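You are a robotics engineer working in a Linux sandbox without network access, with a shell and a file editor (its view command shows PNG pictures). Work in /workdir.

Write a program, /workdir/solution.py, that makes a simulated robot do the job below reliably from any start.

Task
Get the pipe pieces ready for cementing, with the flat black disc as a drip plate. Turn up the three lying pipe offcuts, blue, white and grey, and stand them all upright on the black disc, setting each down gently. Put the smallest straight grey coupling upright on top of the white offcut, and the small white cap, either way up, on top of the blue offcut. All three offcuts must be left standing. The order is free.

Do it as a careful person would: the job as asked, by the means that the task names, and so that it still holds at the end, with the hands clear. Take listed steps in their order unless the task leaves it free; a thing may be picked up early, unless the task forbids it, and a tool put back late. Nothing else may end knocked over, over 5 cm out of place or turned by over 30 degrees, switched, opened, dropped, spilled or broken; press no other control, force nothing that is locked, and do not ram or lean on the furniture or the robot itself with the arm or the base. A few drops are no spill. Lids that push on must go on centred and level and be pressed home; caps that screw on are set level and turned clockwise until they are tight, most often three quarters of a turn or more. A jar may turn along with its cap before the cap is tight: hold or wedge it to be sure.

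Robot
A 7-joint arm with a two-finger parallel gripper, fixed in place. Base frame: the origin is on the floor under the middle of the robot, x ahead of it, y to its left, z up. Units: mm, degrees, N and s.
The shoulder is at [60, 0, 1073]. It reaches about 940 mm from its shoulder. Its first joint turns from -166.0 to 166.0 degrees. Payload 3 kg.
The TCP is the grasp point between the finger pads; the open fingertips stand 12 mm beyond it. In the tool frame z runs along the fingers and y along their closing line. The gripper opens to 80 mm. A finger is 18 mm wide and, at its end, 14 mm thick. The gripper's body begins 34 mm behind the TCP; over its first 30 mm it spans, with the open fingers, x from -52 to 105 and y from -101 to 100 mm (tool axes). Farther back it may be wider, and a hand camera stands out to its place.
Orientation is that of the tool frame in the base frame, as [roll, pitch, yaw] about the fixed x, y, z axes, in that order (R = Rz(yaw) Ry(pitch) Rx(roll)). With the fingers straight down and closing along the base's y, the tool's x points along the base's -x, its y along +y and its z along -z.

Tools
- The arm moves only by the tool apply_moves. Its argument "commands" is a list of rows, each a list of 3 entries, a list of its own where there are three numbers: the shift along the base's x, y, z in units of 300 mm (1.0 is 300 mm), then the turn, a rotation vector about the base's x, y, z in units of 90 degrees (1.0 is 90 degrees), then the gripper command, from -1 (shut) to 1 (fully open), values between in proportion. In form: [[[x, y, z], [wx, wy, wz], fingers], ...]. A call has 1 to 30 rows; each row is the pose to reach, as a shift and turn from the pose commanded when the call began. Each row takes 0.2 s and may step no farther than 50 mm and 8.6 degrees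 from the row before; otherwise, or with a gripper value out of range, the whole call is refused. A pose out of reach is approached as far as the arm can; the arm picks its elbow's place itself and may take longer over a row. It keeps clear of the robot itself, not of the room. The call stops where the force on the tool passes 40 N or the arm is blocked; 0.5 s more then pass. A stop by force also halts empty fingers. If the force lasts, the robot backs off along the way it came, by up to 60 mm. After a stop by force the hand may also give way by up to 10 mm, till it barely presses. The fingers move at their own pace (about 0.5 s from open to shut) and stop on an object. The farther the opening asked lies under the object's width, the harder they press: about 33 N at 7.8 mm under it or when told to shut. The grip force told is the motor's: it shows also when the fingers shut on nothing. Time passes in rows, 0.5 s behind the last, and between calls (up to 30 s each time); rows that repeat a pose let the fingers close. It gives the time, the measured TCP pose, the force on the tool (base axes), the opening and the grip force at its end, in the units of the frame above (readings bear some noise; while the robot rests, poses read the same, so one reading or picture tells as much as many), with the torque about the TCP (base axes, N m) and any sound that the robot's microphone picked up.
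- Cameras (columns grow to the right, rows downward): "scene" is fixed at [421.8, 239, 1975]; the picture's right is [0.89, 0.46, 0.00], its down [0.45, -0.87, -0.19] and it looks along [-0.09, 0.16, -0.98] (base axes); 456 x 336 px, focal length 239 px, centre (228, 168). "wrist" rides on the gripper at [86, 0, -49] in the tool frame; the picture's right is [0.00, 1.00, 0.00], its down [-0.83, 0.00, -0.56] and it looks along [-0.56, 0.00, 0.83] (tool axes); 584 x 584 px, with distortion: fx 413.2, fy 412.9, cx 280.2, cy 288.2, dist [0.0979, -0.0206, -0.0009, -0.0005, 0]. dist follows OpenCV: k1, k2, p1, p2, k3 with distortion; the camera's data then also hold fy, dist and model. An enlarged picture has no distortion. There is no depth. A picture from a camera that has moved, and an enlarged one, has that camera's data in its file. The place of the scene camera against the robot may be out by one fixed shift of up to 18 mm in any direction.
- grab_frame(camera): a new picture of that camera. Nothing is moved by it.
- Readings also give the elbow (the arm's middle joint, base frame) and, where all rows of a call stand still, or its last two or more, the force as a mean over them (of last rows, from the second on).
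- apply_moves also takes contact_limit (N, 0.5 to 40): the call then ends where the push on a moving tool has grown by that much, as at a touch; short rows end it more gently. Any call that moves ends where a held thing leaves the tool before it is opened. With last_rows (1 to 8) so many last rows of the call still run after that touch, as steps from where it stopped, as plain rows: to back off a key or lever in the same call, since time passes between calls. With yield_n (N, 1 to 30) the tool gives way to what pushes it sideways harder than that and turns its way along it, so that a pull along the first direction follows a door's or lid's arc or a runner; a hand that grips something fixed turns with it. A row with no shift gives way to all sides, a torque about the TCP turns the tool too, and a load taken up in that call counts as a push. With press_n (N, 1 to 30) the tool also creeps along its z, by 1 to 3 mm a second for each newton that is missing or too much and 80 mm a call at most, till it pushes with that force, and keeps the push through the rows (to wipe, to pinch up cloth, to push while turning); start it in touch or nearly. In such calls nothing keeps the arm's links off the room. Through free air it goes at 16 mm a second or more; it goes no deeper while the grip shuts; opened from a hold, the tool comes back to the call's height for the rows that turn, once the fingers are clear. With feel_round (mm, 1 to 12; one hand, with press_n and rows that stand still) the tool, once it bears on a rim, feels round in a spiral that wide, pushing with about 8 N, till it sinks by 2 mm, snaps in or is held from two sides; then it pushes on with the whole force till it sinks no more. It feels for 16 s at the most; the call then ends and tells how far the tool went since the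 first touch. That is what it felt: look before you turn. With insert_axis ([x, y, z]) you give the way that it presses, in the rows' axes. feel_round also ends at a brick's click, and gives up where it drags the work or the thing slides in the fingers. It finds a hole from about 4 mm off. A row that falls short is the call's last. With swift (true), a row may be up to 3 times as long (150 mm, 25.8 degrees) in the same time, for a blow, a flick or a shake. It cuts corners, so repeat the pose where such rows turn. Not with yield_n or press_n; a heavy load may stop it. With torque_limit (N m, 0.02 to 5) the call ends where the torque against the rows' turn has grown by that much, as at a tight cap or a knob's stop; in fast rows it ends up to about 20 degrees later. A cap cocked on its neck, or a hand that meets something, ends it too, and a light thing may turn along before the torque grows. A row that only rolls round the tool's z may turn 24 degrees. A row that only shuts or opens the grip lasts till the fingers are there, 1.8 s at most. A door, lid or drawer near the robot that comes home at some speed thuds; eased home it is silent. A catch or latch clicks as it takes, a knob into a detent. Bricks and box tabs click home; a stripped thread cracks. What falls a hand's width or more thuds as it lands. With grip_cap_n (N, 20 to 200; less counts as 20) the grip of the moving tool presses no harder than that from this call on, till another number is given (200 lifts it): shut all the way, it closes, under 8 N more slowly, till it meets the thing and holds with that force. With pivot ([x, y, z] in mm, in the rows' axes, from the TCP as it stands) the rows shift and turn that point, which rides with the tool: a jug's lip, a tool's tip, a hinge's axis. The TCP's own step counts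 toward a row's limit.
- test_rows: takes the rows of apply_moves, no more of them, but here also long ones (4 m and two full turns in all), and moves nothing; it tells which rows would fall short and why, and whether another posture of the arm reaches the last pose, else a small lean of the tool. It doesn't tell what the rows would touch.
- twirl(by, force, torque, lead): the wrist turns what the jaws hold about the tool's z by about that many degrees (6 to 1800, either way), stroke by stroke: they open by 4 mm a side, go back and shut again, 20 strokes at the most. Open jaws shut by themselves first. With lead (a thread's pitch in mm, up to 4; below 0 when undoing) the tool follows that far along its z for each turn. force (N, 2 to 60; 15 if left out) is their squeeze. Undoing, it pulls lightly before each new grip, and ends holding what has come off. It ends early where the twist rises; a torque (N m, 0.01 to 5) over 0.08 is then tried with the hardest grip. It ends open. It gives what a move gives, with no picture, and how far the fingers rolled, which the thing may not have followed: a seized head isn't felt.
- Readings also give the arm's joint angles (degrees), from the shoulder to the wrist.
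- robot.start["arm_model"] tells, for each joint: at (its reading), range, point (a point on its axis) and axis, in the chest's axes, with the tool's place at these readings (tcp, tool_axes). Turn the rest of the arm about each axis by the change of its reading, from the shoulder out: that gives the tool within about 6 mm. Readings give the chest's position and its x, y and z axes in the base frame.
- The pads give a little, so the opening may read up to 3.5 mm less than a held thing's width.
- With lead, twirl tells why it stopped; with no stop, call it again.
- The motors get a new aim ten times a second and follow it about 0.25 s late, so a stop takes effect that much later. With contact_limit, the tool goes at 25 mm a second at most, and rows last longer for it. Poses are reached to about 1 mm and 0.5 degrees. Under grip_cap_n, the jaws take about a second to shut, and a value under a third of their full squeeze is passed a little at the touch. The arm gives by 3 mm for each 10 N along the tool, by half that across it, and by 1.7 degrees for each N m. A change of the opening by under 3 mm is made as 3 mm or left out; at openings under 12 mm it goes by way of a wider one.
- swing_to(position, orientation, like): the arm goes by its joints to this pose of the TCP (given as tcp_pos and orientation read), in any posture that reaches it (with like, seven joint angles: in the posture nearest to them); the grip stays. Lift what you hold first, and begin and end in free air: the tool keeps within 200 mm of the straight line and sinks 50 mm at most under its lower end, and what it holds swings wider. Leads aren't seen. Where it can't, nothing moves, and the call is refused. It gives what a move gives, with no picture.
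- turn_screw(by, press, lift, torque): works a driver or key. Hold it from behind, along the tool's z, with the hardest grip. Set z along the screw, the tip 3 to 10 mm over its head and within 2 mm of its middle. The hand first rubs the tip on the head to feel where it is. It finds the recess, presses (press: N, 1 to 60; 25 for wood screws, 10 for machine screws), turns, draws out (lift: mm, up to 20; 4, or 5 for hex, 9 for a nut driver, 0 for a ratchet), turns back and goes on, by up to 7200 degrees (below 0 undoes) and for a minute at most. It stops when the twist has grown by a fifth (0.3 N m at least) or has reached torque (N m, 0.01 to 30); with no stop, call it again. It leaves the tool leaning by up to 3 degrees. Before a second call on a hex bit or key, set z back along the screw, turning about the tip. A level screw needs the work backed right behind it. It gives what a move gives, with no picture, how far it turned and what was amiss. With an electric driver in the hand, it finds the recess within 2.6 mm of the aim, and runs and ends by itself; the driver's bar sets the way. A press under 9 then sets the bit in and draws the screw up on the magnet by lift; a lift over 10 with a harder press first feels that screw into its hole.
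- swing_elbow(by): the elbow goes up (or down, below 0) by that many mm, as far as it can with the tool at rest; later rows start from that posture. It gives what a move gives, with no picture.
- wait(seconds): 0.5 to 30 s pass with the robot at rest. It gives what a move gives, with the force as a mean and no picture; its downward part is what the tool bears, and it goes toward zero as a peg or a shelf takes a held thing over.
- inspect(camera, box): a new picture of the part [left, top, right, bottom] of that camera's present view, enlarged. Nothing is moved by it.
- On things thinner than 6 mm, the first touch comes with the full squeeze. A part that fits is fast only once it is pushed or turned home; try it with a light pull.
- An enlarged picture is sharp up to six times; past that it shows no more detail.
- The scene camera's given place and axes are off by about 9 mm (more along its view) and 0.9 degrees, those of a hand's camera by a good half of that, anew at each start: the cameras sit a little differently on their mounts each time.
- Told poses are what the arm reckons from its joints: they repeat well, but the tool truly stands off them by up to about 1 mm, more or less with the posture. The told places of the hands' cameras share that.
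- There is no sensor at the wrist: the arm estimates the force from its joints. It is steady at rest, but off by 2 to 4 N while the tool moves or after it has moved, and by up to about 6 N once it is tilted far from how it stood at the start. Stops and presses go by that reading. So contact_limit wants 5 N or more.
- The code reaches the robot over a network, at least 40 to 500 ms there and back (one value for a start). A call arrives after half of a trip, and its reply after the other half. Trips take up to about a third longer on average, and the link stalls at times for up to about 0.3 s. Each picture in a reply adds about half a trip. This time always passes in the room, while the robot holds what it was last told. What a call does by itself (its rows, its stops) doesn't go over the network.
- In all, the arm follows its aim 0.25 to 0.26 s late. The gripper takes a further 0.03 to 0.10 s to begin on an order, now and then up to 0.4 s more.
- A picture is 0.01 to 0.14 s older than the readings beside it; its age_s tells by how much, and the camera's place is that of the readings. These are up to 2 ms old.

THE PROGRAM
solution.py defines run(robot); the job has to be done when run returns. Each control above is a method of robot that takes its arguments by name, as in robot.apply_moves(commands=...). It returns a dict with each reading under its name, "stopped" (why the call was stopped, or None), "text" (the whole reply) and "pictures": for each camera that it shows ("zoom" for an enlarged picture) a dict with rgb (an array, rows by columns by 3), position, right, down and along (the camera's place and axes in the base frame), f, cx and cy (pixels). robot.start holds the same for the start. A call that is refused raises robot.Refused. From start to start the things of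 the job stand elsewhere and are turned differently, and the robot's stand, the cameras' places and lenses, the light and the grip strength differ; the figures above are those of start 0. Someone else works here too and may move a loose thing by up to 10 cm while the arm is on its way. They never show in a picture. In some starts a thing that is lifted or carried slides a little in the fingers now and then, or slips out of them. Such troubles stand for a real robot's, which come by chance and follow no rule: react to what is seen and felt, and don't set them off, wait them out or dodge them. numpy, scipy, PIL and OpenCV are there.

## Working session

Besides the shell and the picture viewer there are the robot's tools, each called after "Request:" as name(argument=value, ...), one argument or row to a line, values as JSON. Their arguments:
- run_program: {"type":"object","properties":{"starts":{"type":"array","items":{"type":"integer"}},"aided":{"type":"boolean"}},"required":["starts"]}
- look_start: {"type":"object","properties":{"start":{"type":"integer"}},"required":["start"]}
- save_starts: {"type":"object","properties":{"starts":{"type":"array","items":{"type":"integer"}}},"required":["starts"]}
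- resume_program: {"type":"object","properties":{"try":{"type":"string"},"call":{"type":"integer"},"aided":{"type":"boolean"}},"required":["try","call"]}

Start 0 reads:
time_s: 0.0
tcp_pos: [471.6, -4.7, 1156.7]
orientation: [-180.0, 0.0, -179.9]
force: [0.0, 0.0, 0.0]
ft_torque: [0.0, 0.0, 0.0]
grip_width: 80.1
grip_force: 0.1
joint angles: [-0.4, -26.6, -0.3, 133.0, -0.1, 73.7, -0.7]
elbow: [-8.0, -0.1, 1391.9]
chest position: [-0.0, 0.2, 1073.0]
chest axes: [[1.0, 0.0002, 0.0], [-0.0002, 1.0, 0.0], [0.0, 0.0, 1.0]]
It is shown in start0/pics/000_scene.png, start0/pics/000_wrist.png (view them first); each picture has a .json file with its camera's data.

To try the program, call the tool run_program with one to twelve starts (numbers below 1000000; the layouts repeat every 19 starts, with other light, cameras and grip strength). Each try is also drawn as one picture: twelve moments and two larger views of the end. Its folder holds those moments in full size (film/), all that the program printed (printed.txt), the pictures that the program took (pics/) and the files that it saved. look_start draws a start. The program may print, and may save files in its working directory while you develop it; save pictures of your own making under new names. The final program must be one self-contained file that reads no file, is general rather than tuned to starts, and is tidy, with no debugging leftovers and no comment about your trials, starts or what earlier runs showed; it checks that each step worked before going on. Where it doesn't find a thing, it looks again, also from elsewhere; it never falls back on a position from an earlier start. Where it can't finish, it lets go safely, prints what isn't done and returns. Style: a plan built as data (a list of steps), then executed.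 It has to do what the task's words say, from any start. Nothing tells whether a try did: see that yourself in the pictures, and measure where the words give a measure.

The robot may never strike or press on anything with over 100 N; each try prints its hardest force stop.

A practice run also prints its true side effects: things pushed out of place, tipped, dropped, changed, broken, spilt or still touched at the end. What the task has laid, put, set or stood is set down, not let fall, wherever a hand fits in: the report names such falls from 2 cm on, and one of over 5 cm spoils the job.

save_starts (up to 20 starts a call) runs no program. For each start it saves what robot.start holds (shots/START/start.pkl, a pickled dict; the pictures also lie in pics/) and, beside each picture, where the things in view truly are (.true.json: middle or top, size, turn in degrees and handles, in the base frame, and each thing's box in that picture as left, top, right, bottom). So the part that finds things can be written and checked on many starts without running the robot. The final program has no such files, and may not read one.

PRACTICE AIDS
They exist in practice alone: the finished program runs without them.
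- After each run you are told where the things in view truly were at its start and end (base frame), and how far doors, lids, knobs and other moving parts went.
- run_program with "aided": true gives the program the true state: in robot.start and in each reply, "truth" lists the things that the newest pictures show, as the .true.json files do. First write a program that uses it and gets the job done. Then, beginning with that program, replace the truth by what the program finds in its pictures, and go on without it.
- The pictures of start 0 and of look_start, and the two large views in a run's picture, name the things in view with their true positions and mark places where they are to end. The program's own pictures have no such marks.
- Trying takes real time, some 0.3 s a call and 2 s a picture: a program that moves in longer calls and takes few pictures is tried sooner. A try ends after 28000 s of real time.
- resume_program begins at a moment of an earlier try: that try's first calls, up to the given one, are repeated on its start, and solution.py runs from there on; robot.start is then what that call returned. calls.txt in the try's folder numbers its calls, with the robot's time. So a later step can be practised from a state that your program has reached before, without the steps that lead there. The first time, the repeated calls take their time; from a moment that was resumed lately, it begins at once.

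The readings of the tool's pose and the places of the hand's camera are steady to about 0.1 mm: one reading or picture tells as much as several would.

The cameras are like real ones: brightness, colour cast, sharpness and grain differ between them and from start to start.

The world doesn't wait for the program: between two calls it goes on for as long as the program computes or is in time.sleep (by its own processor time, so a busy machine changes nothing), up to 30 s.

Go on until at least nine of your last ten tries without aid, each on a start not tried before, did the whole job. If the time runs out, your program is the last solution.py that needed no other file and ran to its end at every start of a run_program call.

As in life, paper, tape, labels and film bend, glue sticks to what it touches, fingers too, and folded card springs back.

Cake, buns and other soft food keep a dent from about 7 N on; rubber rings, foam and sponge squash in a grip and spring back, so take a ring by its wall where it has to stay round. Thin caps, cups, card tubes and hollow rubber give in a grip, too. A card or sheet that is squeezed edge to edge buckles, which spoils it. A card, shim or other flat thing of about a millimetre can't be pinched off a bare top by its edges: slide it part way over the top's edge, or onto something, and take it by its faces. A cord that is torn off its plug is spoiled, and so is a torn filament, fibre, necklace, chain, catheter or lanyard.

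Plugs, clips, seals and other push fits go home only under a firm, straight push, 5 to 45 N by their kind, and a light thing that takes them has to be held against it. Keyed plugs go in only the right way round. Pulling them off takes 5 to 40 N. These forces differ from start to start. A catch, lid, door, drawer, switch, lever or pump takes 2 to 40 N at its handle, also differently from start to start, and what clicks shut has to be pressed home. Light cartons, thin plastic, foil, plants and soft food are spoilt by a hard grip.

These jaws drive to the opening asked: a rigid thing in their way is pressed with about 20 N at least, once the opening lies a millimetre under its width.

```bash
cd /workdir; ls -laR . | head -50; cat start0/pics/*.json; nproc; python3 -V
```

```text
.:
total 16
drwxr-xr-x  4 agent agent 4096 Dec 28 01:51 .
drwxr-xr-x 22 root  root  4096 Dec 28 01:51 ..
drwxr-xr-x  2 agent agent 4096 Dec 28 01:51 pics
drwxr-xr-x  3 agent agent 4096 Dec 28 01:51 start0

./pics:
total 8
drwxr-xr-x 2 agent agent 4096 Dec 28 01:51 .
drwxr-xr-x 4 agent agent 4096 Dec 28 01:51 ..

./start0:
total 12
drwxr-xr-x 3 agent agent 4096 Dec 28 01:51 .
drwxr-xr-x 4 agent agent 4096 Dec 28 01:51 ..
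drwxr-xr-x 2 agent agent 4096 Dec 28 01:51 pics

./start0/pics:
total 632
drwxr-xr-x 2 agent agent   4096 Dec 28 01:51 .
drwxr-xr-x 3 agent agent   4096 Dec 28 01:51 ..
-rw-r--r-- 1 agent agent    194 Jan  1  1970 000_scene.json
-rw-r--r-- 1 agent agent 275589 Jan  1  1970 000_scene.png
-rw-r--r-- 1 agent agent    271 Jan  1  1970 000_wrist.json
-rw-r--r-- 1 agent agent 350319 Jan  1  1970 000_wrist.png
{"position": [421.8, 239.0, 1975.0], "right": [0.887, 0.4618, 0.0], "down": [0.4538, -0.8716, -0.1855], "along": [-0.0857, 0.1645, -0.9826], "f": 238.9, "cx": 228.0, "cy": 168.0, "age_s": 0.111}{"position": [385.7, -5.8, 1205.8], "right": [-0.0013, 1.0, 0.0002], "down": [0.8266, 0.001, 0.5627], "along": [0.5627, 0.0009, -0.8266], "f": 413.2, "cx": 280.2, "cy": 288.2, "fy": 412.9, "dist": [0.0979, -0.0206, -0.0009, -0.0005, 0], "model": "radial", "age_s": 0.122}2
Python 3.13.15
```

View /workdir/start0/pics/000_scene.png

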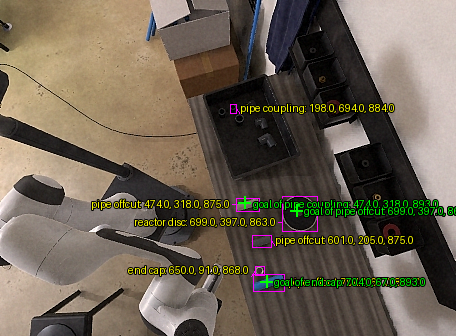

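View /workdir/start0/pics/000_wrist.png

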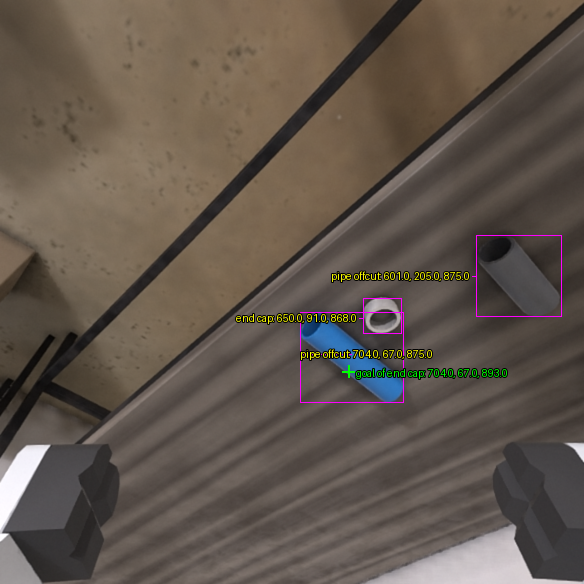

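Request:
save_starts(
  starts=[0,1,2,3,4,5,6,7,8,9,10,11,12,13,14,15,16,17,18],
)

```text
shots/0: start.pkl, pics/000_scene.true.json, pics/000_wrist.true.json
shots/1: start.pkl, pics/000_scene.true.json, pics/000_wrist.true.json
shots/2: start.pkl, pics/000_scene.true.json, pics/000_wrist.true.json
shots/3: start.pkl, pics/000_scene.true.json, pics/000_wrist.true.json
shots/4: start.pkl, pics/000_scene.true.json, pics/000_wrist.true.json
shots/5: start.pkl, pics/000_scene.true.json, pics/000_wrist.true.json
shots/6: start.pkl, pics/000_scene.true.json, pics/000_wrist.true.json
shots/7: start.pkl, pics/000_scene.true.json, pics/000_wrist.true.json
shots/8: start.pkl, pics/000_scene.true.json, pics/000_wrist.true.json
shots/9: start.pkl, pics/000_scene.true.json, pics/000_wrist.true.json
shots/10: start.pkl, pics/000_scene.true.json, pics/000_wrist.true.json
shots/11: start.pkl, pics/000_scene.true.json, pics/000_wrist.true.json
shots/12: start.pkl, pics/000_scene.true.json, pics/000_wrist.true.json
shots/13: start.pkl, pics/000_scene.true.json, pics/000_wrist.true.json
shots/14: start.pkl, pics/000_scene.true.json, pics/000_wrist.true.json
shots/15: start.pkl, pics/000_scene.true.json, pics/000_wrist.true.json
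shots/16: start.pkl, pics/000_scene.true.json, pics/000_wrist.true.json
shots/17: start.pkl, pics/000_scene.true.json, pics/000_wrist.true.json
shots/18: start.pkl, pics/000_scene.true.json, pics/000_wrist.true.json
```

```bash
cd /workdir; ls -R shots/0; cat shots/0/pics/*.true.json; python3 -c "
import pickle
d=pickle.load(open('shots/0/start.pkl','rb'))
for k,v in d.items():
    if k=='pictures':
        for c,p in v.items(): print(c,{a:(b if a!='rgb' else b.shape) for a,b in p.items()})
    else: print(k,':',v)
"; pip list 2>/dev/null
```

```text
shots/0:
pics
start.pkl

shots/0/pics:
000_scene.json
000_scene.png
000_scene.true.json
000_wrist.json
000_wrist.png
000_wrist.true.json
{"time_s": 0.0, "things": [{"name": "pipe offcut", "centre": [474.0, 318.0, 875.0], "size": [32.0, 30.0, 100.0], "yaw": -45.0, "tilt": 90, "foot_top_z": [860.0, 890.0], "box": [236, 198, 259, 211]}, {"name": "reactor disc", "centre": [699.0, 397.0, 863.0], "size": [150.0, 143.0, 6.0], "yaw": 31.0, "tilt": 0, "foot_top_z": [860.0, 866.0], "box": [282, 196, 317, 231]}, {"name": "pipe coupling", "centre": [198.0, 694.0, 884.0], "size": [28.0, 27.0, 39.0], "yaw": -136.0, "tilt": 0, "foot_top_z": [864.0, 903.0], "box": [230, 104, 236, 113]}, {"name": "pipe offcut", "centre": [601.0, 205.0, 875.0], "size": [32.0, 30.0, 80.0], "yaw": -45.0, "tilt": 90, "foot_top_z": [860.0, 890.0], "box": [252, 235, 271, 247]}, {"name": "pipe offcut", "centre": [704.0, 67.0, 875.0], "size": [32.0, 30.0, 130.0], "yaw": -45.0, "tilt": 90, "foot_top_z": [860.0, 890.0], "box": [253, 274, 284, 291]}, {"name": "end cap", "centre": [650.0, 91.0, 868.0], "size": [34.0, 34.0, 16.0], "yaw": 6.0, "tilt": 0, "foot_top_z": [860.0, 876.0], "box": [255, 266, 264, 275]}]}{"time_s": 0.0, "things": [{"name": "pipe offcut", "centre":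 [474.0, 318.0, 875.0], "size": [32.0, 30.0, 100.0], "yaw": -45.0, "tilt": 90, "foot_top_z": [860.0, 890.0]}, {"name": "reactor disc", "centre": [699.0, 397.0, 863.0], "size": [150.0, 143.0, 6.0], "yaw": 31.0, "tilt": 0, "foot_top_z": [860.0, 866.0]}, {"name": "pipe coupling", "centre": [198.0, 694.0, 884.0], "size": [28.0, 27.0, 39.0], "yaw": -136.0, "tilt": 0, "foot_top_z": [864.0, 903.0]}, {"name": "pipe offcut", "centre": [601.0, 205.0, 875.0], "size": [32.0, 30.0, 80.0], "yaw": -45.0, "tilt": 90, "foot_top_z": [860.0, 890.0], "box": [476, 235, 561, 316]}, {"name": "pipe offcut", "centre": [704.0, 67.0, 875.0], "size": [32.0, 30.0, 130.0], "yaw": -45.0, "tilt": 90, "foot_top_z": [860.0, 890.0], "box": [300, 312, 403, 402]}, {"name": "end cap", "centre": [650.0, 91.0, 868.0], "size": [34.0, 34.0, 16.0], "yaw": 6.0, "tilt": 0, "foot_top_z": [860.0, 876.0], "box": [363, 298, 401, 333]}]}stopped : None
text : time_s: 0.0
tcp_pos: [471.6, -4.7, 1156.7]
orientation: [-180.0, 0.0, -179.9]
force: [0.0, 0.0, 0.0]
ft_torque: [0.0, 0.0, 0.0]
grip_width: 80.1
grip_force: 0.1
joint angles: [-0.4, -26.6, -0.3, 133.0, -0.1, 73.7, -0.7]
elbow: [-8.0, -0.1, 1391.9]
chest position: [-0.0, 0.2, 1073.0]
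chest axes: [[1.0, 0.0002, 0.0], [-0.0002, 1.0, 0.0], [0.0, 0.0, 1.0]]
time_s : 0.0
tcp_pos : [471.6, -4.7, 1156.7]
orientation : [-180.0, 0.0, -179.9]
force : [0.0, 0.0, 0.0]
ft_torque : [0.0, 0.0, 0.0]
grip_width : 80.1
grip_force : 0.1
joint angles : [-0.4, -26.6, -0.3, 133.0, -0.1, 73.7, -0.7]
elbow : [-8.0, -0.1, 1391.9]
chest position : [-0.0, 0.2, 1073.0]
chest axes : [[1.0, 0.0002, 0.0], [-0.0002, 1.0, 0.0], [0.0, 0.0, 1.0]]
scene {'position': array([ 421.8,  239. , 1975. ]), 'right': array([0.887 , 0.4618, 0.    ]), 'down': array([ 0.4538, -0.8716, -0.1855]), 'along': array([-0.0857,  0.1645, -0.9826]), 'f': 238.9, 'cx': 228.0, 'cy': 168.0, 'age_s': 0.111, 'rgb': (336, 456, 3)}
wrist {'position': array([ 385.7,   -5.8, 1205.8]), 'right': array([-1.3e-03,  1.0e+00,  2.0e-04]), 'down': array([0.8266, 0.001 , 0.5627]), 'along': array([ 0.5627,  0.0009, -0.8266]), 'f': 413.2, 'cx': 280.2, 'cy': 288.2, 'fy': 412.9, 'dist': array([ 0.0979, -0.0206, -0.0009, -0.0005,  0.    ]), 'model': 'radial', 'age_s': 0.122, 'rgb': (584, 584, 3)}
arm_model : {'at': [-0.4, -26.65, -0.26, 132.97, -0.11, 73.71, -0.65], 'range': [[-164.0, 164.0], [-99.0, 99.0], [-164.0, 164.0], [6.0, 174.0], [-164.0, 164.0], [-33.0, 179.0], [-209.0, 119.0]], 'point': [[60.0, 0.0, 0.0], [60.0, 0.0, 0.0], [-81.7, 1.0, 282.4], [-8.0, 0.1, 319.4], [383.7, -4.2, 290.7], [383.7, -4.2, 290.7], [471.6, -5.1, 183.6]], 'axis': [[0.0, 0.0, 1.0], [0.007, 1.0, 0.0], [-0.4485, 0.0031, 0.8938], [0.011, 0.9999, 0.002], [0.9596, -0.01, -0.2811], [0.0105, 0.9999, 0.0002], [-0.0006, 0.0002, -1.0]], 'slides': [False, False, False, False, False, False, False], 'tcp': [471.6, -5.0, 83.6], 'tool_axes': [[-1.0, -0.0009, 0.0006], [-0.0009, 1.0, 0.0002], [-0.0006, 0.0002, -1.0]]}
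```

```bash
cd /workdir; python3 -c "
import pickle,json
for s in range(19):
    d=pickle.load(open(f'shots/{s}/start.pkl','rb'))
    print('---',s,d['tcp_pos'],d['orientation'],d['joint angles'],d['chest position'],d['pictures']['scene']['position'],d['pictures']['scene']['along'],d['pictures']['scene']['f'])
    for t in json.load(open(f'shots/{s}/pics/000_scene.true.json'))['things']:
        print('   ',t['name'],t['centre'],t['size'],t['yaw'],t['tilt'],t['foot_top_z'],t.get('box'))
"
python3 -c "
from PIL import Image
import pickle
for nm,rng in (('a',range(0,9)),('b',range(9,19))):
    W=Image.new('RGB',(456*4,336*3))
    for i,s in enumerate(rng):
        d=pickle.load(open(f'shots/{s}/start.pkl','rb'))
        W.paste(Image.fromarray(d['pictures']['scene']['rgb']),((i%4)*456,(i//4)*336))
    W.save(f'/tmp/scenes_{nm}.png')
"; python3 -c "import scipy,cv2,numpy;print(scipy.__version__,cv2.__version__,numpy.__version__)"
```

```text
--- 0 [471.6, -4.7, 1156.7] [-180.0, 0.0, -179.9] [-0.4, -26.6, -0.3, 133.0, -0.1, 73.7, -0.7] [-0.0, 0.2, 1073.0] [ 421.8  239.  1975. ] [-0.0857  0.1645 -0.9826] 238.9
    pipe offcut [474.0, 318.0, 875.0] [32.0, 30.0, 100.0] -45.0 90 [860.0, 890.0] [236, 198, 259, 211]
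    reactor disc [699.0, 397.0, 863.0] [150.0, 143.0, 6.0] 31.0 0 [860.0, 866.0] [282, 196, 317, 231]
    pipe coupling [198.0, 694.0, 884.0] [28.0, 27.0, 39.0] -136.0 0 [864.0, 903.0] [230, 104, 236, 113]
    pipe offcut [601.0, 205.0, 875.0] [32.0, 30.0, 80.0] -45.0 90 [860.0, 890.0] [252, 235, 271, 247]
    pipe offcut [704.0, 67.0, 875.0] [32.0, 30.0, 130.0] -45.0 90 [860.0, 890.0] [253, 274, 284, 291]
    end cap [650.0, 91.0, 868.0] [34.0, 34.0, 16.0] 6.0 0 [860.0, 876.0] [255, 266, 264, 275]
--- 1 [432.5, -7.9, 1253.2] [180.0, -0.1, 180.0] [-0.3, -32.5, -0.6, 123.4, -0.3, 89.2, -0.8] [0.2, -0.1, 1073.0] [ 406.3  507.2 1932.8] [ 0.0158 -0.1075 -0.9941] 344.7
    pipe offcut [438.0, 354.0, 875.0] [32.0, 30.0, 100.0] -45.0 90 [860.0, 890.0] [212, 141, 245, 168]
    reactor disc [617.0, 482.0, 863.0] [150.0, 143.0, 6.0] 40.0 0 [860.0, 866.0] [139, 161, 190, 213]
    pipe coupling [163.0, 729.0, 884.0] [28.0, 27.0, 39.0] -136.0 0 [864.0, 903.0] [297, 288, 309, 301]
    pipe offcut [566.0, 241.0, 875.0] [32.0, 30.0, 80.0] -45.0 90 [860.0, 890.0] [180, 101, 207, 124]
    pipe offcut [668.0, 103.0, 875.0] [32.0, 30.0, 130.0] -45.0 90 [860.0, 890.0] [149, 50, 188, 82]
    end cap [518.0, 403.0, 868.0] [34.0, 34.0, 16.0] -21.0 0 [860.0, 876.0] [195, 161, 206, 172]
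--- 2 [437.5, -204.1, 1249.0] [180.0, 0.0, 180.0] [-22.9, -23.0, -4.4, 116.3, -1.7, 86.7, -26.8] [0.0, 0.1, 1073.0] [ 633.3 -476.1 2216.5] [-0.1109  0.2926 -0.9498] 461.6
    pipe offcut [510.0, -110.0, 875.0] [32.0, 30.0, 100.0] -90.0 90 [860.0, 890.0] [214, 171, 248, 192]
    reactor disc [844.0, -178.0, 863.0] [150.0, 143.0, 6.0] -145.0 0 [860.0, 866.0] [303, 215, 344, 269]
    pipe coupling [581.0, 351.0, 884.0] [28.0, 27.0, 39.0] 179.0 0 [864.0, 903.0] [295, 55, 305, 68]
    pipe offcut [520.0, -280.0, 875.0] [32.0, 30.0, 80.0] -90.0 90 [860.0, 890.0] [199, 226, 228, 245]
    pipe offcut [495.0, -450.0, 875.0] [32.0, 30.0, 130.0] -90.0 90 [860.0, 890.0] [160, 275, 207, 302]
    end cap [436.0, -166.0, 868.0] [34.0, 34.0, 16.0] -4.0 0 [860.0, 876.0] [196, 185, 207, 197]
    small parts bin [875.0, -210.0, 1230.0] [110.0, 100.0, 60.0] -180.0 0 [1200.0, 1260.0] [342, 203, 409, 266]
    flare nut [875.0, -210.0, 1214.0] [25.0, 24.0, 20.0] 56.0 0 [1204.0, 1224.0] [366, 231, 379, 242]
--- 3 [550.8, 47.5, 1208.3] [-180.0, 0.0, 180.0] [4.9, -12.4, 0.6, 112.2, 0.1, 80.2, 5.4] [0.1, -0.2, 1072.8] [ 177.5  564.5 1889. ] [ 0.24   -0.2589 -0.9356] 284.1
    pipe offcut [438.0, 283.0, 875.0] [32.0, 30.0, 100.0] -45.0 90 [860.0, 890.0] [214, 163, 241, 172]
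    reactor disc [893.0, 218.0, 863.0] [150.0, 143.0, 6.0] -66.0 0 [860.0, 866.0] [140, 75, 177, 108]
    pipe coupling [163.0, 659.0, 884.0] [28.0, 27.0, 39.0] -136.0 0 [864.0, 903.0] [207, 297, 217, 308]
    pipe offcut [566.0, 170.0, 875.0] [32.0, 30.0, 80.0] -45.0 90 [860.0, 890.0] [212, 123, 233, 132]
    pipe offcut [668.0, 32.0, 875.0] [32.0, 30.0, 130.0] -45.0 90 [860.0, 890.0] [211, 87, 243, 96]
    end cap [480.0, 207.0, 868.0] [34.0, 34.0, 16.0] -140.0 0 [860.0, 876.0] [228, 143, 237, 153]
--- 4 [535.4, -9.9, 1177.5] [180.0, 0.0, -180.0] [-0.5, -15.5, -0.6, 119.8, -0.2, 75.7, -1.1] [-0.1, -0.1, 1072.9] [ 308.   269.  1984.9] [-0.037   0.0678 -0.997 ] 261.3
    pipe offcut [403.0, 318.0, 875.0] [32.0, 30.0, 100.0] -45.0 90 [860.0, 890.0] [248, 179, 273, 192]
    reactor disc [677.0, 484.0, 863.0] [150.0, 143.0, 6.0] -59.0 0 [860.0, 866.0] [317, 164, 356, 201]
    pipe coupling [127.0, 694.0, 884.0] [28.0, 27.0, 39.0] -136.0 0 [864.0, 903.0] [242, 74, 249, 84]
    pipe offcut [530.0, 205.0, 875.0] [32.0, 30.0, 80.0] -45.0 90 [860.0, 890.0] [265, 218, 286, 230]
    pipe offcut [633.0, 67.0, 875.0] [32.0, 30.0, 130.0] -45.0 90 [860.0, 890.0] [265, 257, 298, 274]
    end cap [598.0, 112.0, 868.0] [34.0, 34.0, 16.0] 135.0 0 [860.0, 876.0] [275, 247, 283, 256]
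--- 5 [314.2, 330.0, 1243.1] [180.0, 0.0, -179.9] [46.5, -25.3, 4.5, 119.1, 1.9, 86.1, 50.5] [-0.1, -0.1, 1073.0] [ 183.1   -4.9 2204.6] [ 0.1673  0.2526 -0.953 ] 461.6
    pipe offcut [438.0, 283.0, 875.0] [32.0, 30.0, 100.0] -45.0 90 [860.0, 890.0] [238, 162, 255, 198]
    reactor disc [767.0, 320.0, 863.0] [150.0, 143.0, 6.0] 17.0 0 [860.0, 866.0] [302, 91, 354, 139]
    pipe coupling [163.0, 659.0, 884.0] [28.0, 27.0, 39.0] -136.0 0 [864.0, 903.0] [95, 121, 107, 134]
    pipe offcut [566.0, 170.0, 875.0] [32.0, 30.0, 80.0] -45.0 90 [860.0, 890.0] [297, 173, 312, 202]
    pipe offcut [668.0, 32.0, 875.0] [32.0, 30.0, 130.0] -45.0 90 [860.0, 890.0] [353, 184, 370, 231]
    end cap [608.0, 100.0, 868.0] [34.0, 34.0, 16.0] 81.0 0 [860.0, 876.0] [324, 193, 336, 206]
    small parts bin [689.0, 548.0, 1230.0] [110.0, 100.0, 60.0] -135.0 0 [1200.0, 1260.0] [253, 0, 298, 26]
    cable gland [689.0, 548.0, 1219.0] [29.0, 28.0, 30.0] 168.0 0 [1204.0, 1234.0] [270, 0, 282, 8]
    small parts bin [534.0, 704.0, 1200.0] [110.0, 100.0, 60.0] -135.0 0 [1170.0, 1230.0] [166, 0, 210, 18]
    parts tray [283.0, 594.0, 915.0] [300.0, 400.0, 110.0] -132.0 0 [860.0, 970.0] [58, 55, 221, 181]
    pipe elbow [382.0, 588.0, 883.0] [68.0, 68.0, 38.0] -122.0 0 [864.0, 902.0] None
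--- 6 [369.7, 90.1, 1241.4] [180.0, 0.0, 180.0] [7.8, -42.0, 5.5, 131.4, 3.7, 90.5, 12.0] [-0.2, 0.1, 1073.0] [ 516.   465.7 1898.3] [-0.1191 -0.1903 -0.9745] 451.1
    pipe offcut [474.0, 247.0, 875.0] [32.0, 30.0, 100.0] -45.0 90 [860.0, 890.0] [184, 155, 208, 200]
    reactor disc [692.0, 298.0, 863.0] [150.0, 143.0, 6.0] 99.0 0 [860.0, 866.0] [89, 212, 160, 284]
    pipe coupling [198.0, 623.0, 884.0] [28.0, 27.0, 39.0] -136.0 0 [864.0, 903.0] [382, 248, 401, 262]
    pipe offcut [601.0, 134.0, 875.0] [32.0, 30.0, 80.0] -45.0 90 [860.0, 890.0] [112, 146, 135, 184]
    pipe offcut [704.0, -4.0, 875.0] [32.0, 30.0, 130.0] -45.0 90 [860.0, 890.0] [41, 110, 72, 167]
    end cap [521.0, 76.0, 868.0] [34.0, 34.0, 16.0] 74.0 0 [860.0, 876.0] [134, 120, 150, 135]
--- 7 [429.2, -37.2, 1213.3] [-179.9, 0.0, -179.8] [-1.5, -34.0, -3.2, 130.3, -1.9, 83.6, -4.1] [0.1, 0.1, 1072.8] [ 384.5 -270.3 2232.2] [ 0.1458  0.1449 -0.9786] 461.6
    pipe offcut [560.0, -110.0, 875.0] [32.0, 30.0, 100.0] -90.0 90 [860.0, 890.0] [219, 168, 249, 199]
    reactor disc [914.0, -189.0, 863.0] [150.0, 143.0, 6.0] -174.0 0 [860.0, 866.0] [306, 96, 358, 146]
    pipe coupling [631.0, 351.0, 884.0] [28.0, 27.0, 39.0] 179.0 0 [864.0, 903.0] [139, 60, 150, 73]
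    pipe offcut [570.0, -280.0, 875.0] [32.0, 30.0, 80.0] -90.0 90 [860.0, 890.0] [265, 208, 291, 234]
    pipe offcut [545.0, -450.0, 875.0] [32.0, 30.0, 130.0] -90.0 90 [860.0, 890.0] [296, 248, 334, 289]
    end cap [578.0, -355.0, 868.0] [34.0, 34.0, 16.0] 81.0 0 [860.0, 876.0] [292, 231, 304, 243]
--- 8 [452.9, 196.5, 1226.8] [180.0, 0.0, 180.0] [23.3, -21.6, 2.6, 118.4, 1.0, 83.3, 25.6] [-0.1, 0.1, 1072.7] [ 432.2  580.4 1886.2] [ 0.1239 -0.2199 -0.9676] 292.0
    pipe offcut [509.0, 283.0, 875.0] [32.0, 30.0, 100.0] -45.0 90 [860.0, 890.0] [235, 156, 264, 171]
    reactor disc [824.0, 199.0, 863.0] [150.0, 143.0, 6.0] 44.0 0 [860.0, 866.0] [168, 88, 209, 126]
    pipe coupling [233.0, 659.0, 884.0] [28.0, 27.0, 39.0] -136.0 0 [864.0, 903.0] [263, 297, 273, 309]
    pipe offcut [636.0, 170.0, 875.0] [32.0, 30.0, 80.0] -45.0 90 [860.0, 890.0] [223, 116, 245, 129]
    pipe offcut [739.0, 32.0, 875.0] [32.0, 30.0, 130.0] -45.0 90 [860.0, 890.0] [212, 74, 246, 90]
    end cap [550.0, 124.0, 868.0] [34.0, 34.0, 16.0] -113.0 0 [860.0, 876.0] [255, 119, 264, 129]
--- 9 [365.2, 93.6, 1189.3] [-180.0, 0.0, 180.0] [13.2, -44.0, 2.7, 140.4, 1.9, 83.5, 15.0] [0.0, -0.2, 1073.2] [ 681.1   91.  1879.9] [-0.2437  0.1354 -0.9603] 306.1
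    pipe offcut [438.0, 283.0, 875.0] [32.0, 30.0, 100.0] -45.0 90 [860.0, 890.0] [229, 151, 260, 168]
    reactor disc [805.0, 151.0, 863.0] [150.0, 143.0, 6.0] 18.0 0 [860.0, 866.0] [240, 253, 291, 307]
    pipe coupling [163.0, 659.0, 884.0] [28.0, 27.0, 39.0] -136.0 0 [864.0, 903.0] [291, 45, 301, 57]
    pipe offcut [566.0, 170.0, 875.0] [32.0, 30.0, 80.0] -45.0 90 [860.0, 890.0] [221, 200, 247, 216]
    pipe offcut [668.0, 32.0, 875.0] [32.0, 30.0, 130.0] -45.0 90 [860.0, 890.0] [190, 247, 232, 269]
    end cap [575.0, 363.0, 868.0] [34.0, 34.0, 16.0] -31.0 0 [860.0, 876.0] [280, 178, 291, 189]
--- 10 [397.3, 173.1, 1176.2] [180.0, 0.0, 180.0] [23.2, -32.8, 3.2, 134.9, 1.8, 77.9, 25.5] [0.0, -0.0, 1073.0] [ 328.7  360.6 1935.3] [ 0.0752 -0.0774 -0.9942] 284.2
    pipe offcut [403.0, 247.0, 875.0] [32.0, 30.0, 100.0] -45.0 90 [860.0, 890.0] [221, 165, 248, 174]
    reactor disc [861.0, 233.0, 863.0] [150.0, 143.0, 6.0] -136.0 0 [860.0, 866.0] [134, 66, 174, 106]
    pipe coupling [127.0, 623.0, 884.0] [28.0, 27.0, 39.0] -136.0 0 [864.0, 903.0] [212, 294, 220, 305]
    pipe offcut [530.0, 134.0, 875.0] [32.0, 30.0, 80.0] -45.0 90 [860.0, 890.0] [221, 121, 242, 130]
    pipe offcut [633.0, -4.0, 875.0] [32.0, 30.0, 130.0] -45.0 90 [860.0, 890.0] [221, 79, 255, 87]
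    end cap [350.0, 281.0, 868.0] [34.0, 34.0, 16.0] -161.0 0 [860.0, 876.0] [234, 181, 243, 191]
    flare nut [732.0, 435.0, 1214.0] [25.0, 24.0, 20.0] 101.0 0 [1204.0, 1224.0] [93, 112, 105, 122]
    small parts bin [732.0, 435.0, 1230.0] [110.0, 100.0, 60.0] -135.0 0 [1200.0, 1260.0] [67, 91, 122, 136]
    cable gland [654.0, 513.0, 1219.0] [29.0, 28.0, 30.0] 168.0 0 [1204.0, 1234.0] [88, 153, 102, 164]
    small parts bin [654.0, 513.0, 1230.0] [110.0, 100.0, 60.0] -135.0 0 [1200.0, 1260.0] [64, 135, 120, 178]
--- 11 [253.2, 425.9, 1187.5] [-180.0, 0.0, -180.0] [63.9, -16.9, 1.5, 119.7, 0.4, 77.2, 65.2] [-0.0, -0.1, 1072.9] [ 279.6  504.2 1873.5] [ 0.0831 -0.1673 -0.9824] 293.1
    pipe offcut [368.0, 283.0, 875.0] [32.0, 30.0, 100.0] -45.0 90 [860.0, 890.0] [214, 146, 244, 164]
    reactor disc [631.0, 275.0, 863.0] [150.0, 143.0, 6.0] -13.0 0 [860.0, 866.0] [141, 101, 185, 144]
    pipe coupling [92.0, 659.0, 884.0] [28.0, 27.0, 39.0] -136.0 0 [864.0, 903.0] [251, 291, 261, 304]
    pipe offcut [495.0, 170.0, 875.0] [32.0, 30.0, 80.0] -45.0 90 [860.0, 890.0] [198, 104, 223, 120]
    pipe offcut [597.0, 32.0, 875.0] [32.0, 30.0, 130.0] -45.0 90 [860.0, 890.0] [184, 59, 220, 78]
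    end cap [544.0, 98.0, 868.0] [34.0, 34.0, 16.0] -137.0 0 [860.0, 876.0] [202, 85, 212, 95]
    parts tray [212.0, 594.0, 915.0] [300.0, 400.0, 110.0] -132.0 0 [860.0, 970.0] [157, 190, 308, 336]
    small parts bin [463.0, 704.0, 1200.0] [110.0, 100.0, 60.0] -135.0 0 [1170.0, 1230.0] [67, 242, 138, 308]
    thread tape [463.0, 704.0, 1182.0] [52.0, 49.0, 16.0] 169.0 0 [1174.0, 1190.0] [94, 259, 121, 285]
    pipe elbow [311.0, 588.0, 883.0] [68.0, 68.0, 38.0] -122.0 0 [864.0, 902.0] [189, 235, 218, 257]
    pipe coupling [149.0, 615.0, 892.0] [40.0, 38.0, 56.0] -131.0 0 [864.0, 920.0] [239, 268, 253, 285]
    small parts bin [385.0, 781.0, 1200.0] [110.0, 100.0, 60.0] -135.0 0 [1170.0, 1230.0] [80, 291, 152, 336]
    flare nut [385.0, 781.0, 1184.0] [25.0, 24.0, 20.0] -155.0 0 [1174.0, 1194.0] [114, 315, 127, 330]
    pipe elbow [248.0, 655.0, 880.0] [56.0, 56.0, 31.0] -138.0 0 [864.0, 895.0] [201, 264, 223, 283]
    cable gland [619.0, 548.0, 1219.0] [29.0, 28.0, 30.0] 168.0 0 [1204.0, 1234.0] [66, 169, 83, 182]
    small parts bin [619.0, 548.0, 1230.0] [110.0, 100.0, 60.0] -135.0 0 [1200.0, 1260.0] [35, 143, 107, 205]
--- 12 [458.2, 275.0, 1206.5] [180.0, 0.0, 180.0] [33.1, -14.0, 1.4, 114.1, 0.3, 79.9, 34.3] [0.1, 0.2, 1072.9] [ 626.8 -364.2 1832.2] [-0.165   0.2777 -0.9464] 350.6
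    pipe offcut [510.0, -110.0, 875.0] [32.0, 30.0, 100.0] -90.0 90 [860.0, 890.0] [222, 170, 258, 197]
    reactor disc [684.0, -300.0, 863.0] [150.0, 143.0, 6.0] 41.0 0 [860.0, 866.0] [231, 245, 291, 308]
    pipe coupling [581.0, 351.0, 884.0] [28.0, 27.0, 39.0] 179.0 0 [864.0, 903.0] [326, 65, 338, 80]
    pipe offcut [520.0, -280.0, 875.0] [32.0, 30.0, 80.0] -90.0 90 [860.0, 890.0] [196, 225, 227, 250]
    pipe offcut [495.0, -450.0, 875.0] [32.0, 30.0, 130.0] -90.0 90 [860.0, 890.0] [145, 271, 194, 309]
    end cap [425.0, 19.0, 868.0] [34.0, 34.0, 16.0] 79.0 0 [860.0, 876.0] [231, 129, 242, 141]
    pipe coupling [523.0, 340.0, 887.0] [33.0, 31.0, 46.0] -166.0 0 [864.0, 910.0] [307, 58, 321, 75]
    pipe coupling [591.0, 279.0, 892.0] [40.0, 38.0, 56.0] -176.0 0 [864.0, 920.0] [317, 79, 334, 100]
    parts tray [620.0, 220.0, 915.0] [300.0, 400.0, 110.0] -177.0 0 [860.0, 970.0] [251, 23, 409, 189]
    pipe elbow [674.0, 344.0, 877.0] [48.0, 48.0, 27.0] -171.0 0 [864.0, 891.0] [349, 79, 366, 98]
    pipe elbow [688.0, 238.0, 880.0] [56.0, 56.0, 31.0] 177.0 0 [864.0, 895.0] [339, 104, 359, 129]
    pipe elbow [686.0, 145.0, 883.0] [68.0, 68.0, 38.0] -167.0 0 [864.0, 902.0] [322, 126, 347, 154]
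    small parts bin [875.0, 230.0, 1200.0] [110.0, 100.0, 60.0] -180.0 0 [1170.0, 1230.0] [439, 63, 456, 100]
    small parts bin [875.0, 120.0, 1200.0] [110.0, 100.0, 60.0] -180.0 0 [1170.0, 1230.0] [420, 91, 456, 159]
    thread tape [875.0, 120.0, 1182.0] [52.0, 49.0, 16.0] 124.0 0 [1174.0, 1190.0] [440, 119, 456, 138]
--- 13 [420.3, 203.0, 1157.8] [-180.0, 0.0, 180.0] [26.6, -26.4, 2.3, 132.5, 1.1, 73.8, 28.4] [-0.0, 0.0, 1073.0] [ 726.5  264.2 1858.4] [-0.253   0.0128 -0.9674] 380.6
    pipe offcut [474.0, 247.0, 875.0] [32.0, 30.0, 100.0] -45.0 90 [860.0, 890.0] [195, 150, 231, 184]
    reactor disc [795.0, 259.0, 863.0] [150.0, 143.0, 6.0] -105.0 0 [860.0, 866.0] [190, 261, 255, 329]
    pipe coupling [198.0, 623.0, 884.0] [28.0, 27.0, 39.0] -136.0 0 [864.0, 903.0] [336, 58, 350, 74]
    pipe offcut [601.0, 134.0, 875.0] [32.0, 30.0, 80.0] -45.0 90 [860.0, 890.0] [155, 202, 186, 232]
    pipe offcut [704.0, -4.0, 875.0] [32.0, 30.0, 130.0] -45.0 90 [860.0, 890.0] [92, 238, 138, 284]
    end cap [639.0, 217.0, 868.0] [34.0, 34.0, 16.0] -42.0 0 [860.0, 876.0] [196, 223, 210, 237]
    cable gland [725.0, 513.0, 1219.0] [29.0, 28.0, 30.0] 168.0 0 [1204.0, 1234.0] [366, 247, 387, 264]
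    small parts bin [725.0, 513.0, 1230.0] [110.0, 100.0, 60.0] -135.0 0 [1200.0, 1260.0] [330, 208, 432, 303]
    pipe elbow [418.0, 553.0, 883.0] [68.0, 68.0, 38.0] -122.0 0 [864.0, 902.0] [314, 124, 341, 158]
--- 14 [225.6, 488.5, 1162.1] [-179.9, 0.0, -180.0] [70.5, -8.3, 0.7, 114.5, 0.0, 73.8, 71.2] [0.1, 0.1, 1072.9] [ 489.5  555.6 1919.8] [-0.1969 -0.1811 -0.9635] 388.5
    pipe offcut [297.0, 354.0, 875.0] [32.0, 30.0, 100.0] -45.0 90 [860.0, 890.0] [215, 158, 228, 196]
    reactor disc [757.0, 322.0, 863.0] [150.0, 143.0, 6.0] -133.0 0 [860.0, 866.0] [59, 264, 122, 313]
    pipe coupling [21.0, 729.0, 884.0] [28.0, 27.0, 39.0] -136.0 0 [864.0, 903.0] [383, 189, 399, 202]
    pipe offcut [424.0, 240.0, 875.0] [32.0, 30.0, 80.0] -45.0 90 [860.0, 890.0] [154, 167, 166, 198]
    pipe offcut [527.0, 103.0, 875.0] [32.0, 30.0, 130.0] -45.0 90 [860.0, 890.0] [92, 152, 107, 200]
    end cap [488.0, 325.0, 868.0] [34.0, 34.0, 16.0] -153.0 0 [860.0, 876.0] [159, 214, 173, 227]
    pipe elbow [241.0, 659.0, 883.0] [68.0, 68.0, 38.0] -122.0 0 [864.0, 902.0] [307, 221, 335, 253]
    thread tape [392.0, 774.0, 1182.0] [52.0, 49.0, 16.0] 169.0 0 [1174.0, 1190.0] [340, 310, 373, 336]
    small parts bin [392.0, 774.0, 1200.0] [110.0, 100.0, 60.0] -135.0 0 [1170.0, 1230.0] [324, 293, 397, 336]
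    parts tray [141.0, 665.0, 915.0] [300.0, 400.0, 110.0] -132.0 0 [860.0, 970.0] [265, 139, 452, 278]
    cable gland [548.0, 619.0, 1219.0] [29.0, 28.0, 30.0] 168.0 0 [1204.0, 1234.0] [224, 325, 241, 336]
    small parts bin [548.0, 619.0, 1230.0] [110.0, 100.0, 60.0] -135.0 0 [1200.0, 1260.0] [201, 298, 265, 336]
    pipe coupling [79.0, 686.0, 892.0] [40.0, 38.0, 56.0] -131.0 0 [864.0, 920.0] [356, 190, 378, 208]
    pipe elbow [177.0, 726.0, 880.0] [56.0, 56.0, 31.0] -138.0 0 [864.0, 895.0] [343, 225, 366, 247]
    flare nut [315.0, 852.0, 1184.0] [25.0, 24.0, 20.0] -155.0 0 [1174.0, 1194.0] [409, 316, 426, 332]
    small parts bin [315.0, 852.0, 1200.0] [110.0, 100.0, 60.0] -135.0 0 [1170.0, 1230.0] [386, 290, 456, 336]
--- 15 [399.2, 6.4, 1225.7] [180.0, 0.0, 179.9] [0.9, -39.3, 0.2, 132.2, 0.1, 87.1, 1.0] [0.0, -0.0, 1073.0] [ 439.9 -162.  1923.2] [ 0.1088 -0.0042 -0.9941] 365.7
    pipe offcut [560.0, -160.0, 875.0] [32.0, 30.0, 100.0] -90.0 90 [860.0, 890.0] [227, 149, 239, 185]
    reactor disc [818.0, -453.0, 863.0] [150.0, 143.0, 6.0] 117.0 0 [860.0, 866.0] [302, 51, 356, 104]
    pipe coupling [631.0, 300.0, 884.0] [28.0, 27.0, 39.0] 178.0 0 [864.0, 903.0] [63, 143, 78, 155]
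    pipe offcut [570.0, -330.0, 875.0] [32.0, 30.0, 80.0] -90.0 90 [860.0, 890.0] [286, 147, 299, 176]
    pipe offcut [545.0, -500.0, 875.0] [32.0, 30.0, 130.0] -90.0 90 [860.0, 890.0] [345, 144, 361, 191]
    end cap [650.0, -327.0, 868.0] [34.0, 34.0, 16.0] -34.0 0 [860.0, 876.0] [283, 128, 296, 141]
--- 16 [394.8, 74.5, 1233.7] [-180.0, 0.0, 180.0] [5.1, -38.6, 5.2, 130.4, 3.2, 88.1, 9.0] [-0.2, 0.2, 1073.0] [ 552.9  256.  1911. ] [-0.1285 -0.0266 -0.9913] 376.8
    pipe offcut [438.0, 212.0, 875.0] [32.0, 30.0, 100.0] -45.0 90 [860.0, 890.0] [201, 157, 229, 192]
    reactor disc [719.0, 296.0, 863.0] [150.0, 143.0, 6.0] -94.0 0 [860.0, 866.0] [195, 252, 252, 312]
    pipe coupling [163.0, 588.0, 884.0] [28.0, 27.0, 39.0] -136.0 0 [864.0, 903.0] [357, 100, 371, 114]
    pipe offcut [566.0, 99.0, 875.0] [32.0, 30.0, 80.0] -45.0 90 [860.0, 890.0] [153, 196, 178, 226]
    pipe offcut [668.0, -39.0, 875.0] [32.0, 30.0, 130.0] -45.0 90 [860.0, 890.0] [91, 214, 125, 261]
    end cap [544.0, -30.0, 868.0] [34.0, 34.0, 16.0] 58.0 0 [860.0, 876.0] [116, 188, 129, 200]
--- 17 [352.8, 312.6, 1240.4] [180.0, 0.0, -180.0] [41.6, -23.3, 4.2, 117.9, 1.7, 85.5, 45.3] [-0.1, 0.1, 1073.1] [ 643.1   77.5 1872.7] [-0.1564  0.238  -0.9586] 319.1
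    pipe offcut [509.0, 283.0, 875.0] [32.0, 30.0, 100.0] -45.0 90 [860.0, 890.0] [214, 181, 247, 197]
    reactor disc [768.0, 301.0, 863.0] [150.0, 143.0, 6.0] -22.0 0 [860.0, 866.0] [278, 204, 329, 255]
    pipe coupling [233.0, 659.0, 884.0] [28.0, 27.0, 39.0] -136.0 0 [864.0, 903.0] [219, 57, 227, 70]
    pipe offcut [636.0, 170.0, 875.0] [32.0, 30.0, 80.0] -45.0 90 [860.0, 890.0] [231, 234, 259, 250]
    pipe offcut [739.0, 32.0, 875.0] [32.0, 30.0, 130.0] -45.0 90 [860.0, 890.0] [227, 291, 273, 313]
    end cap [589.0, 374.0, 868.0] [34.0, 34.0, 16.0] -50.0 0 [860.0, 876.0] [261, 174, 271, 185]
    parts tray [354.0, 594.0, 915.0] [300.0, 400.0, 110.0] -132.0 0 [860.0, 970.0] [187, 19, 308, 156]
--- 18 [416.4, 343.5, 1177.4] [-180.0, 0.1, -180.0] [42.5, -12.1, 1.3, 116.4, 0.2, 75.7, 43.7] [-0.0, 0.1, 1072.9] [ 365.4  139.7 1881.1] [ 0.0353  0.146  -0.9887] 422.6
    pipe offcut [403.0, 247.0, 875.0] [32.0, 30.0, 100.0] -45.0 90 [860.0, 890.0] [209, 163, 242, 207]
    reactor disc [675.0, 359.0, 863.0] [150.0, 143.0, 6.0] 12.0 0 [860.0, 866.0] [291, 81, 357, 146]
    pipe coupling [127.0, 623.0, 884.0] [28.0, 27.0, 39.0] -136.0 0 [864.0, 903.0] [65, 51, 78, 66]
    pipe offcut [530.0, 134.0, 875.0] [32.0, 30.0, 80.0] -45.0 90 [860.0, 890.0] [277, 201, 306, 238]
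    pipe offcut [633.0, -4.0, 875.0] [32.0, 30.0, 130.0] -45.0 90 [860.0, 890.0] [332, 239, 372, 297]
    end cap [626.0, 109.0, 868.0] [34.0, 34.0, 16.0] 128.0 0 [860.0, 876.0] [326, 212, 343, 227]
    small parts bin [654.0, 513.0, 1230.0] [110.0, 100.0, 60.0] -135.0 0 [1200.0, 1260.0] [321, 0, 354, 12]
    flare nut [732.0, 435.0, 1214.0] [25.0, 24.0, 20.0] 101.0 0 [1204.0, 1224.0] [388, 0, 405, 12]
    small parts bin [732.0, 435.0, 1230.0] [110.0, 100.0, 60.0] -135.0 0 [1200.0, 1260.0] [354, 0, 440, 45]
    pipe elbow [347.0, 553.0, 883.0] [68.0, 68.0, 38.0] -122.0 0 [864.0, 902.0] [159, 51, 182, 70]
    parts tray [247.0, 559.0, 915.0] [300.0, 400.0, 110.0] -132.0 0 [860.0, 970.0] [3, 0, 185, 168]
    thread tape [810.0, 357.0, 1212.0] [52.0, 49.0, 16.0] -19.0 0 [1204.0, 1220.0] [438, 18, 456, 48]
    small parts bin [810.0, 357.0, 1230.0] [110.0, 100.0, 60.0] -135.0 0 [1200.0, 1260.0] [414, 0, 456, 75]
    pipe elbow [283.0, 619.0, 880.0] [56.0, 56.0, 31.0] -138.0 0 [864.0, 895.0] [132, 35, 155, 53]
1.16.1 4.12.0 2.3.5
```

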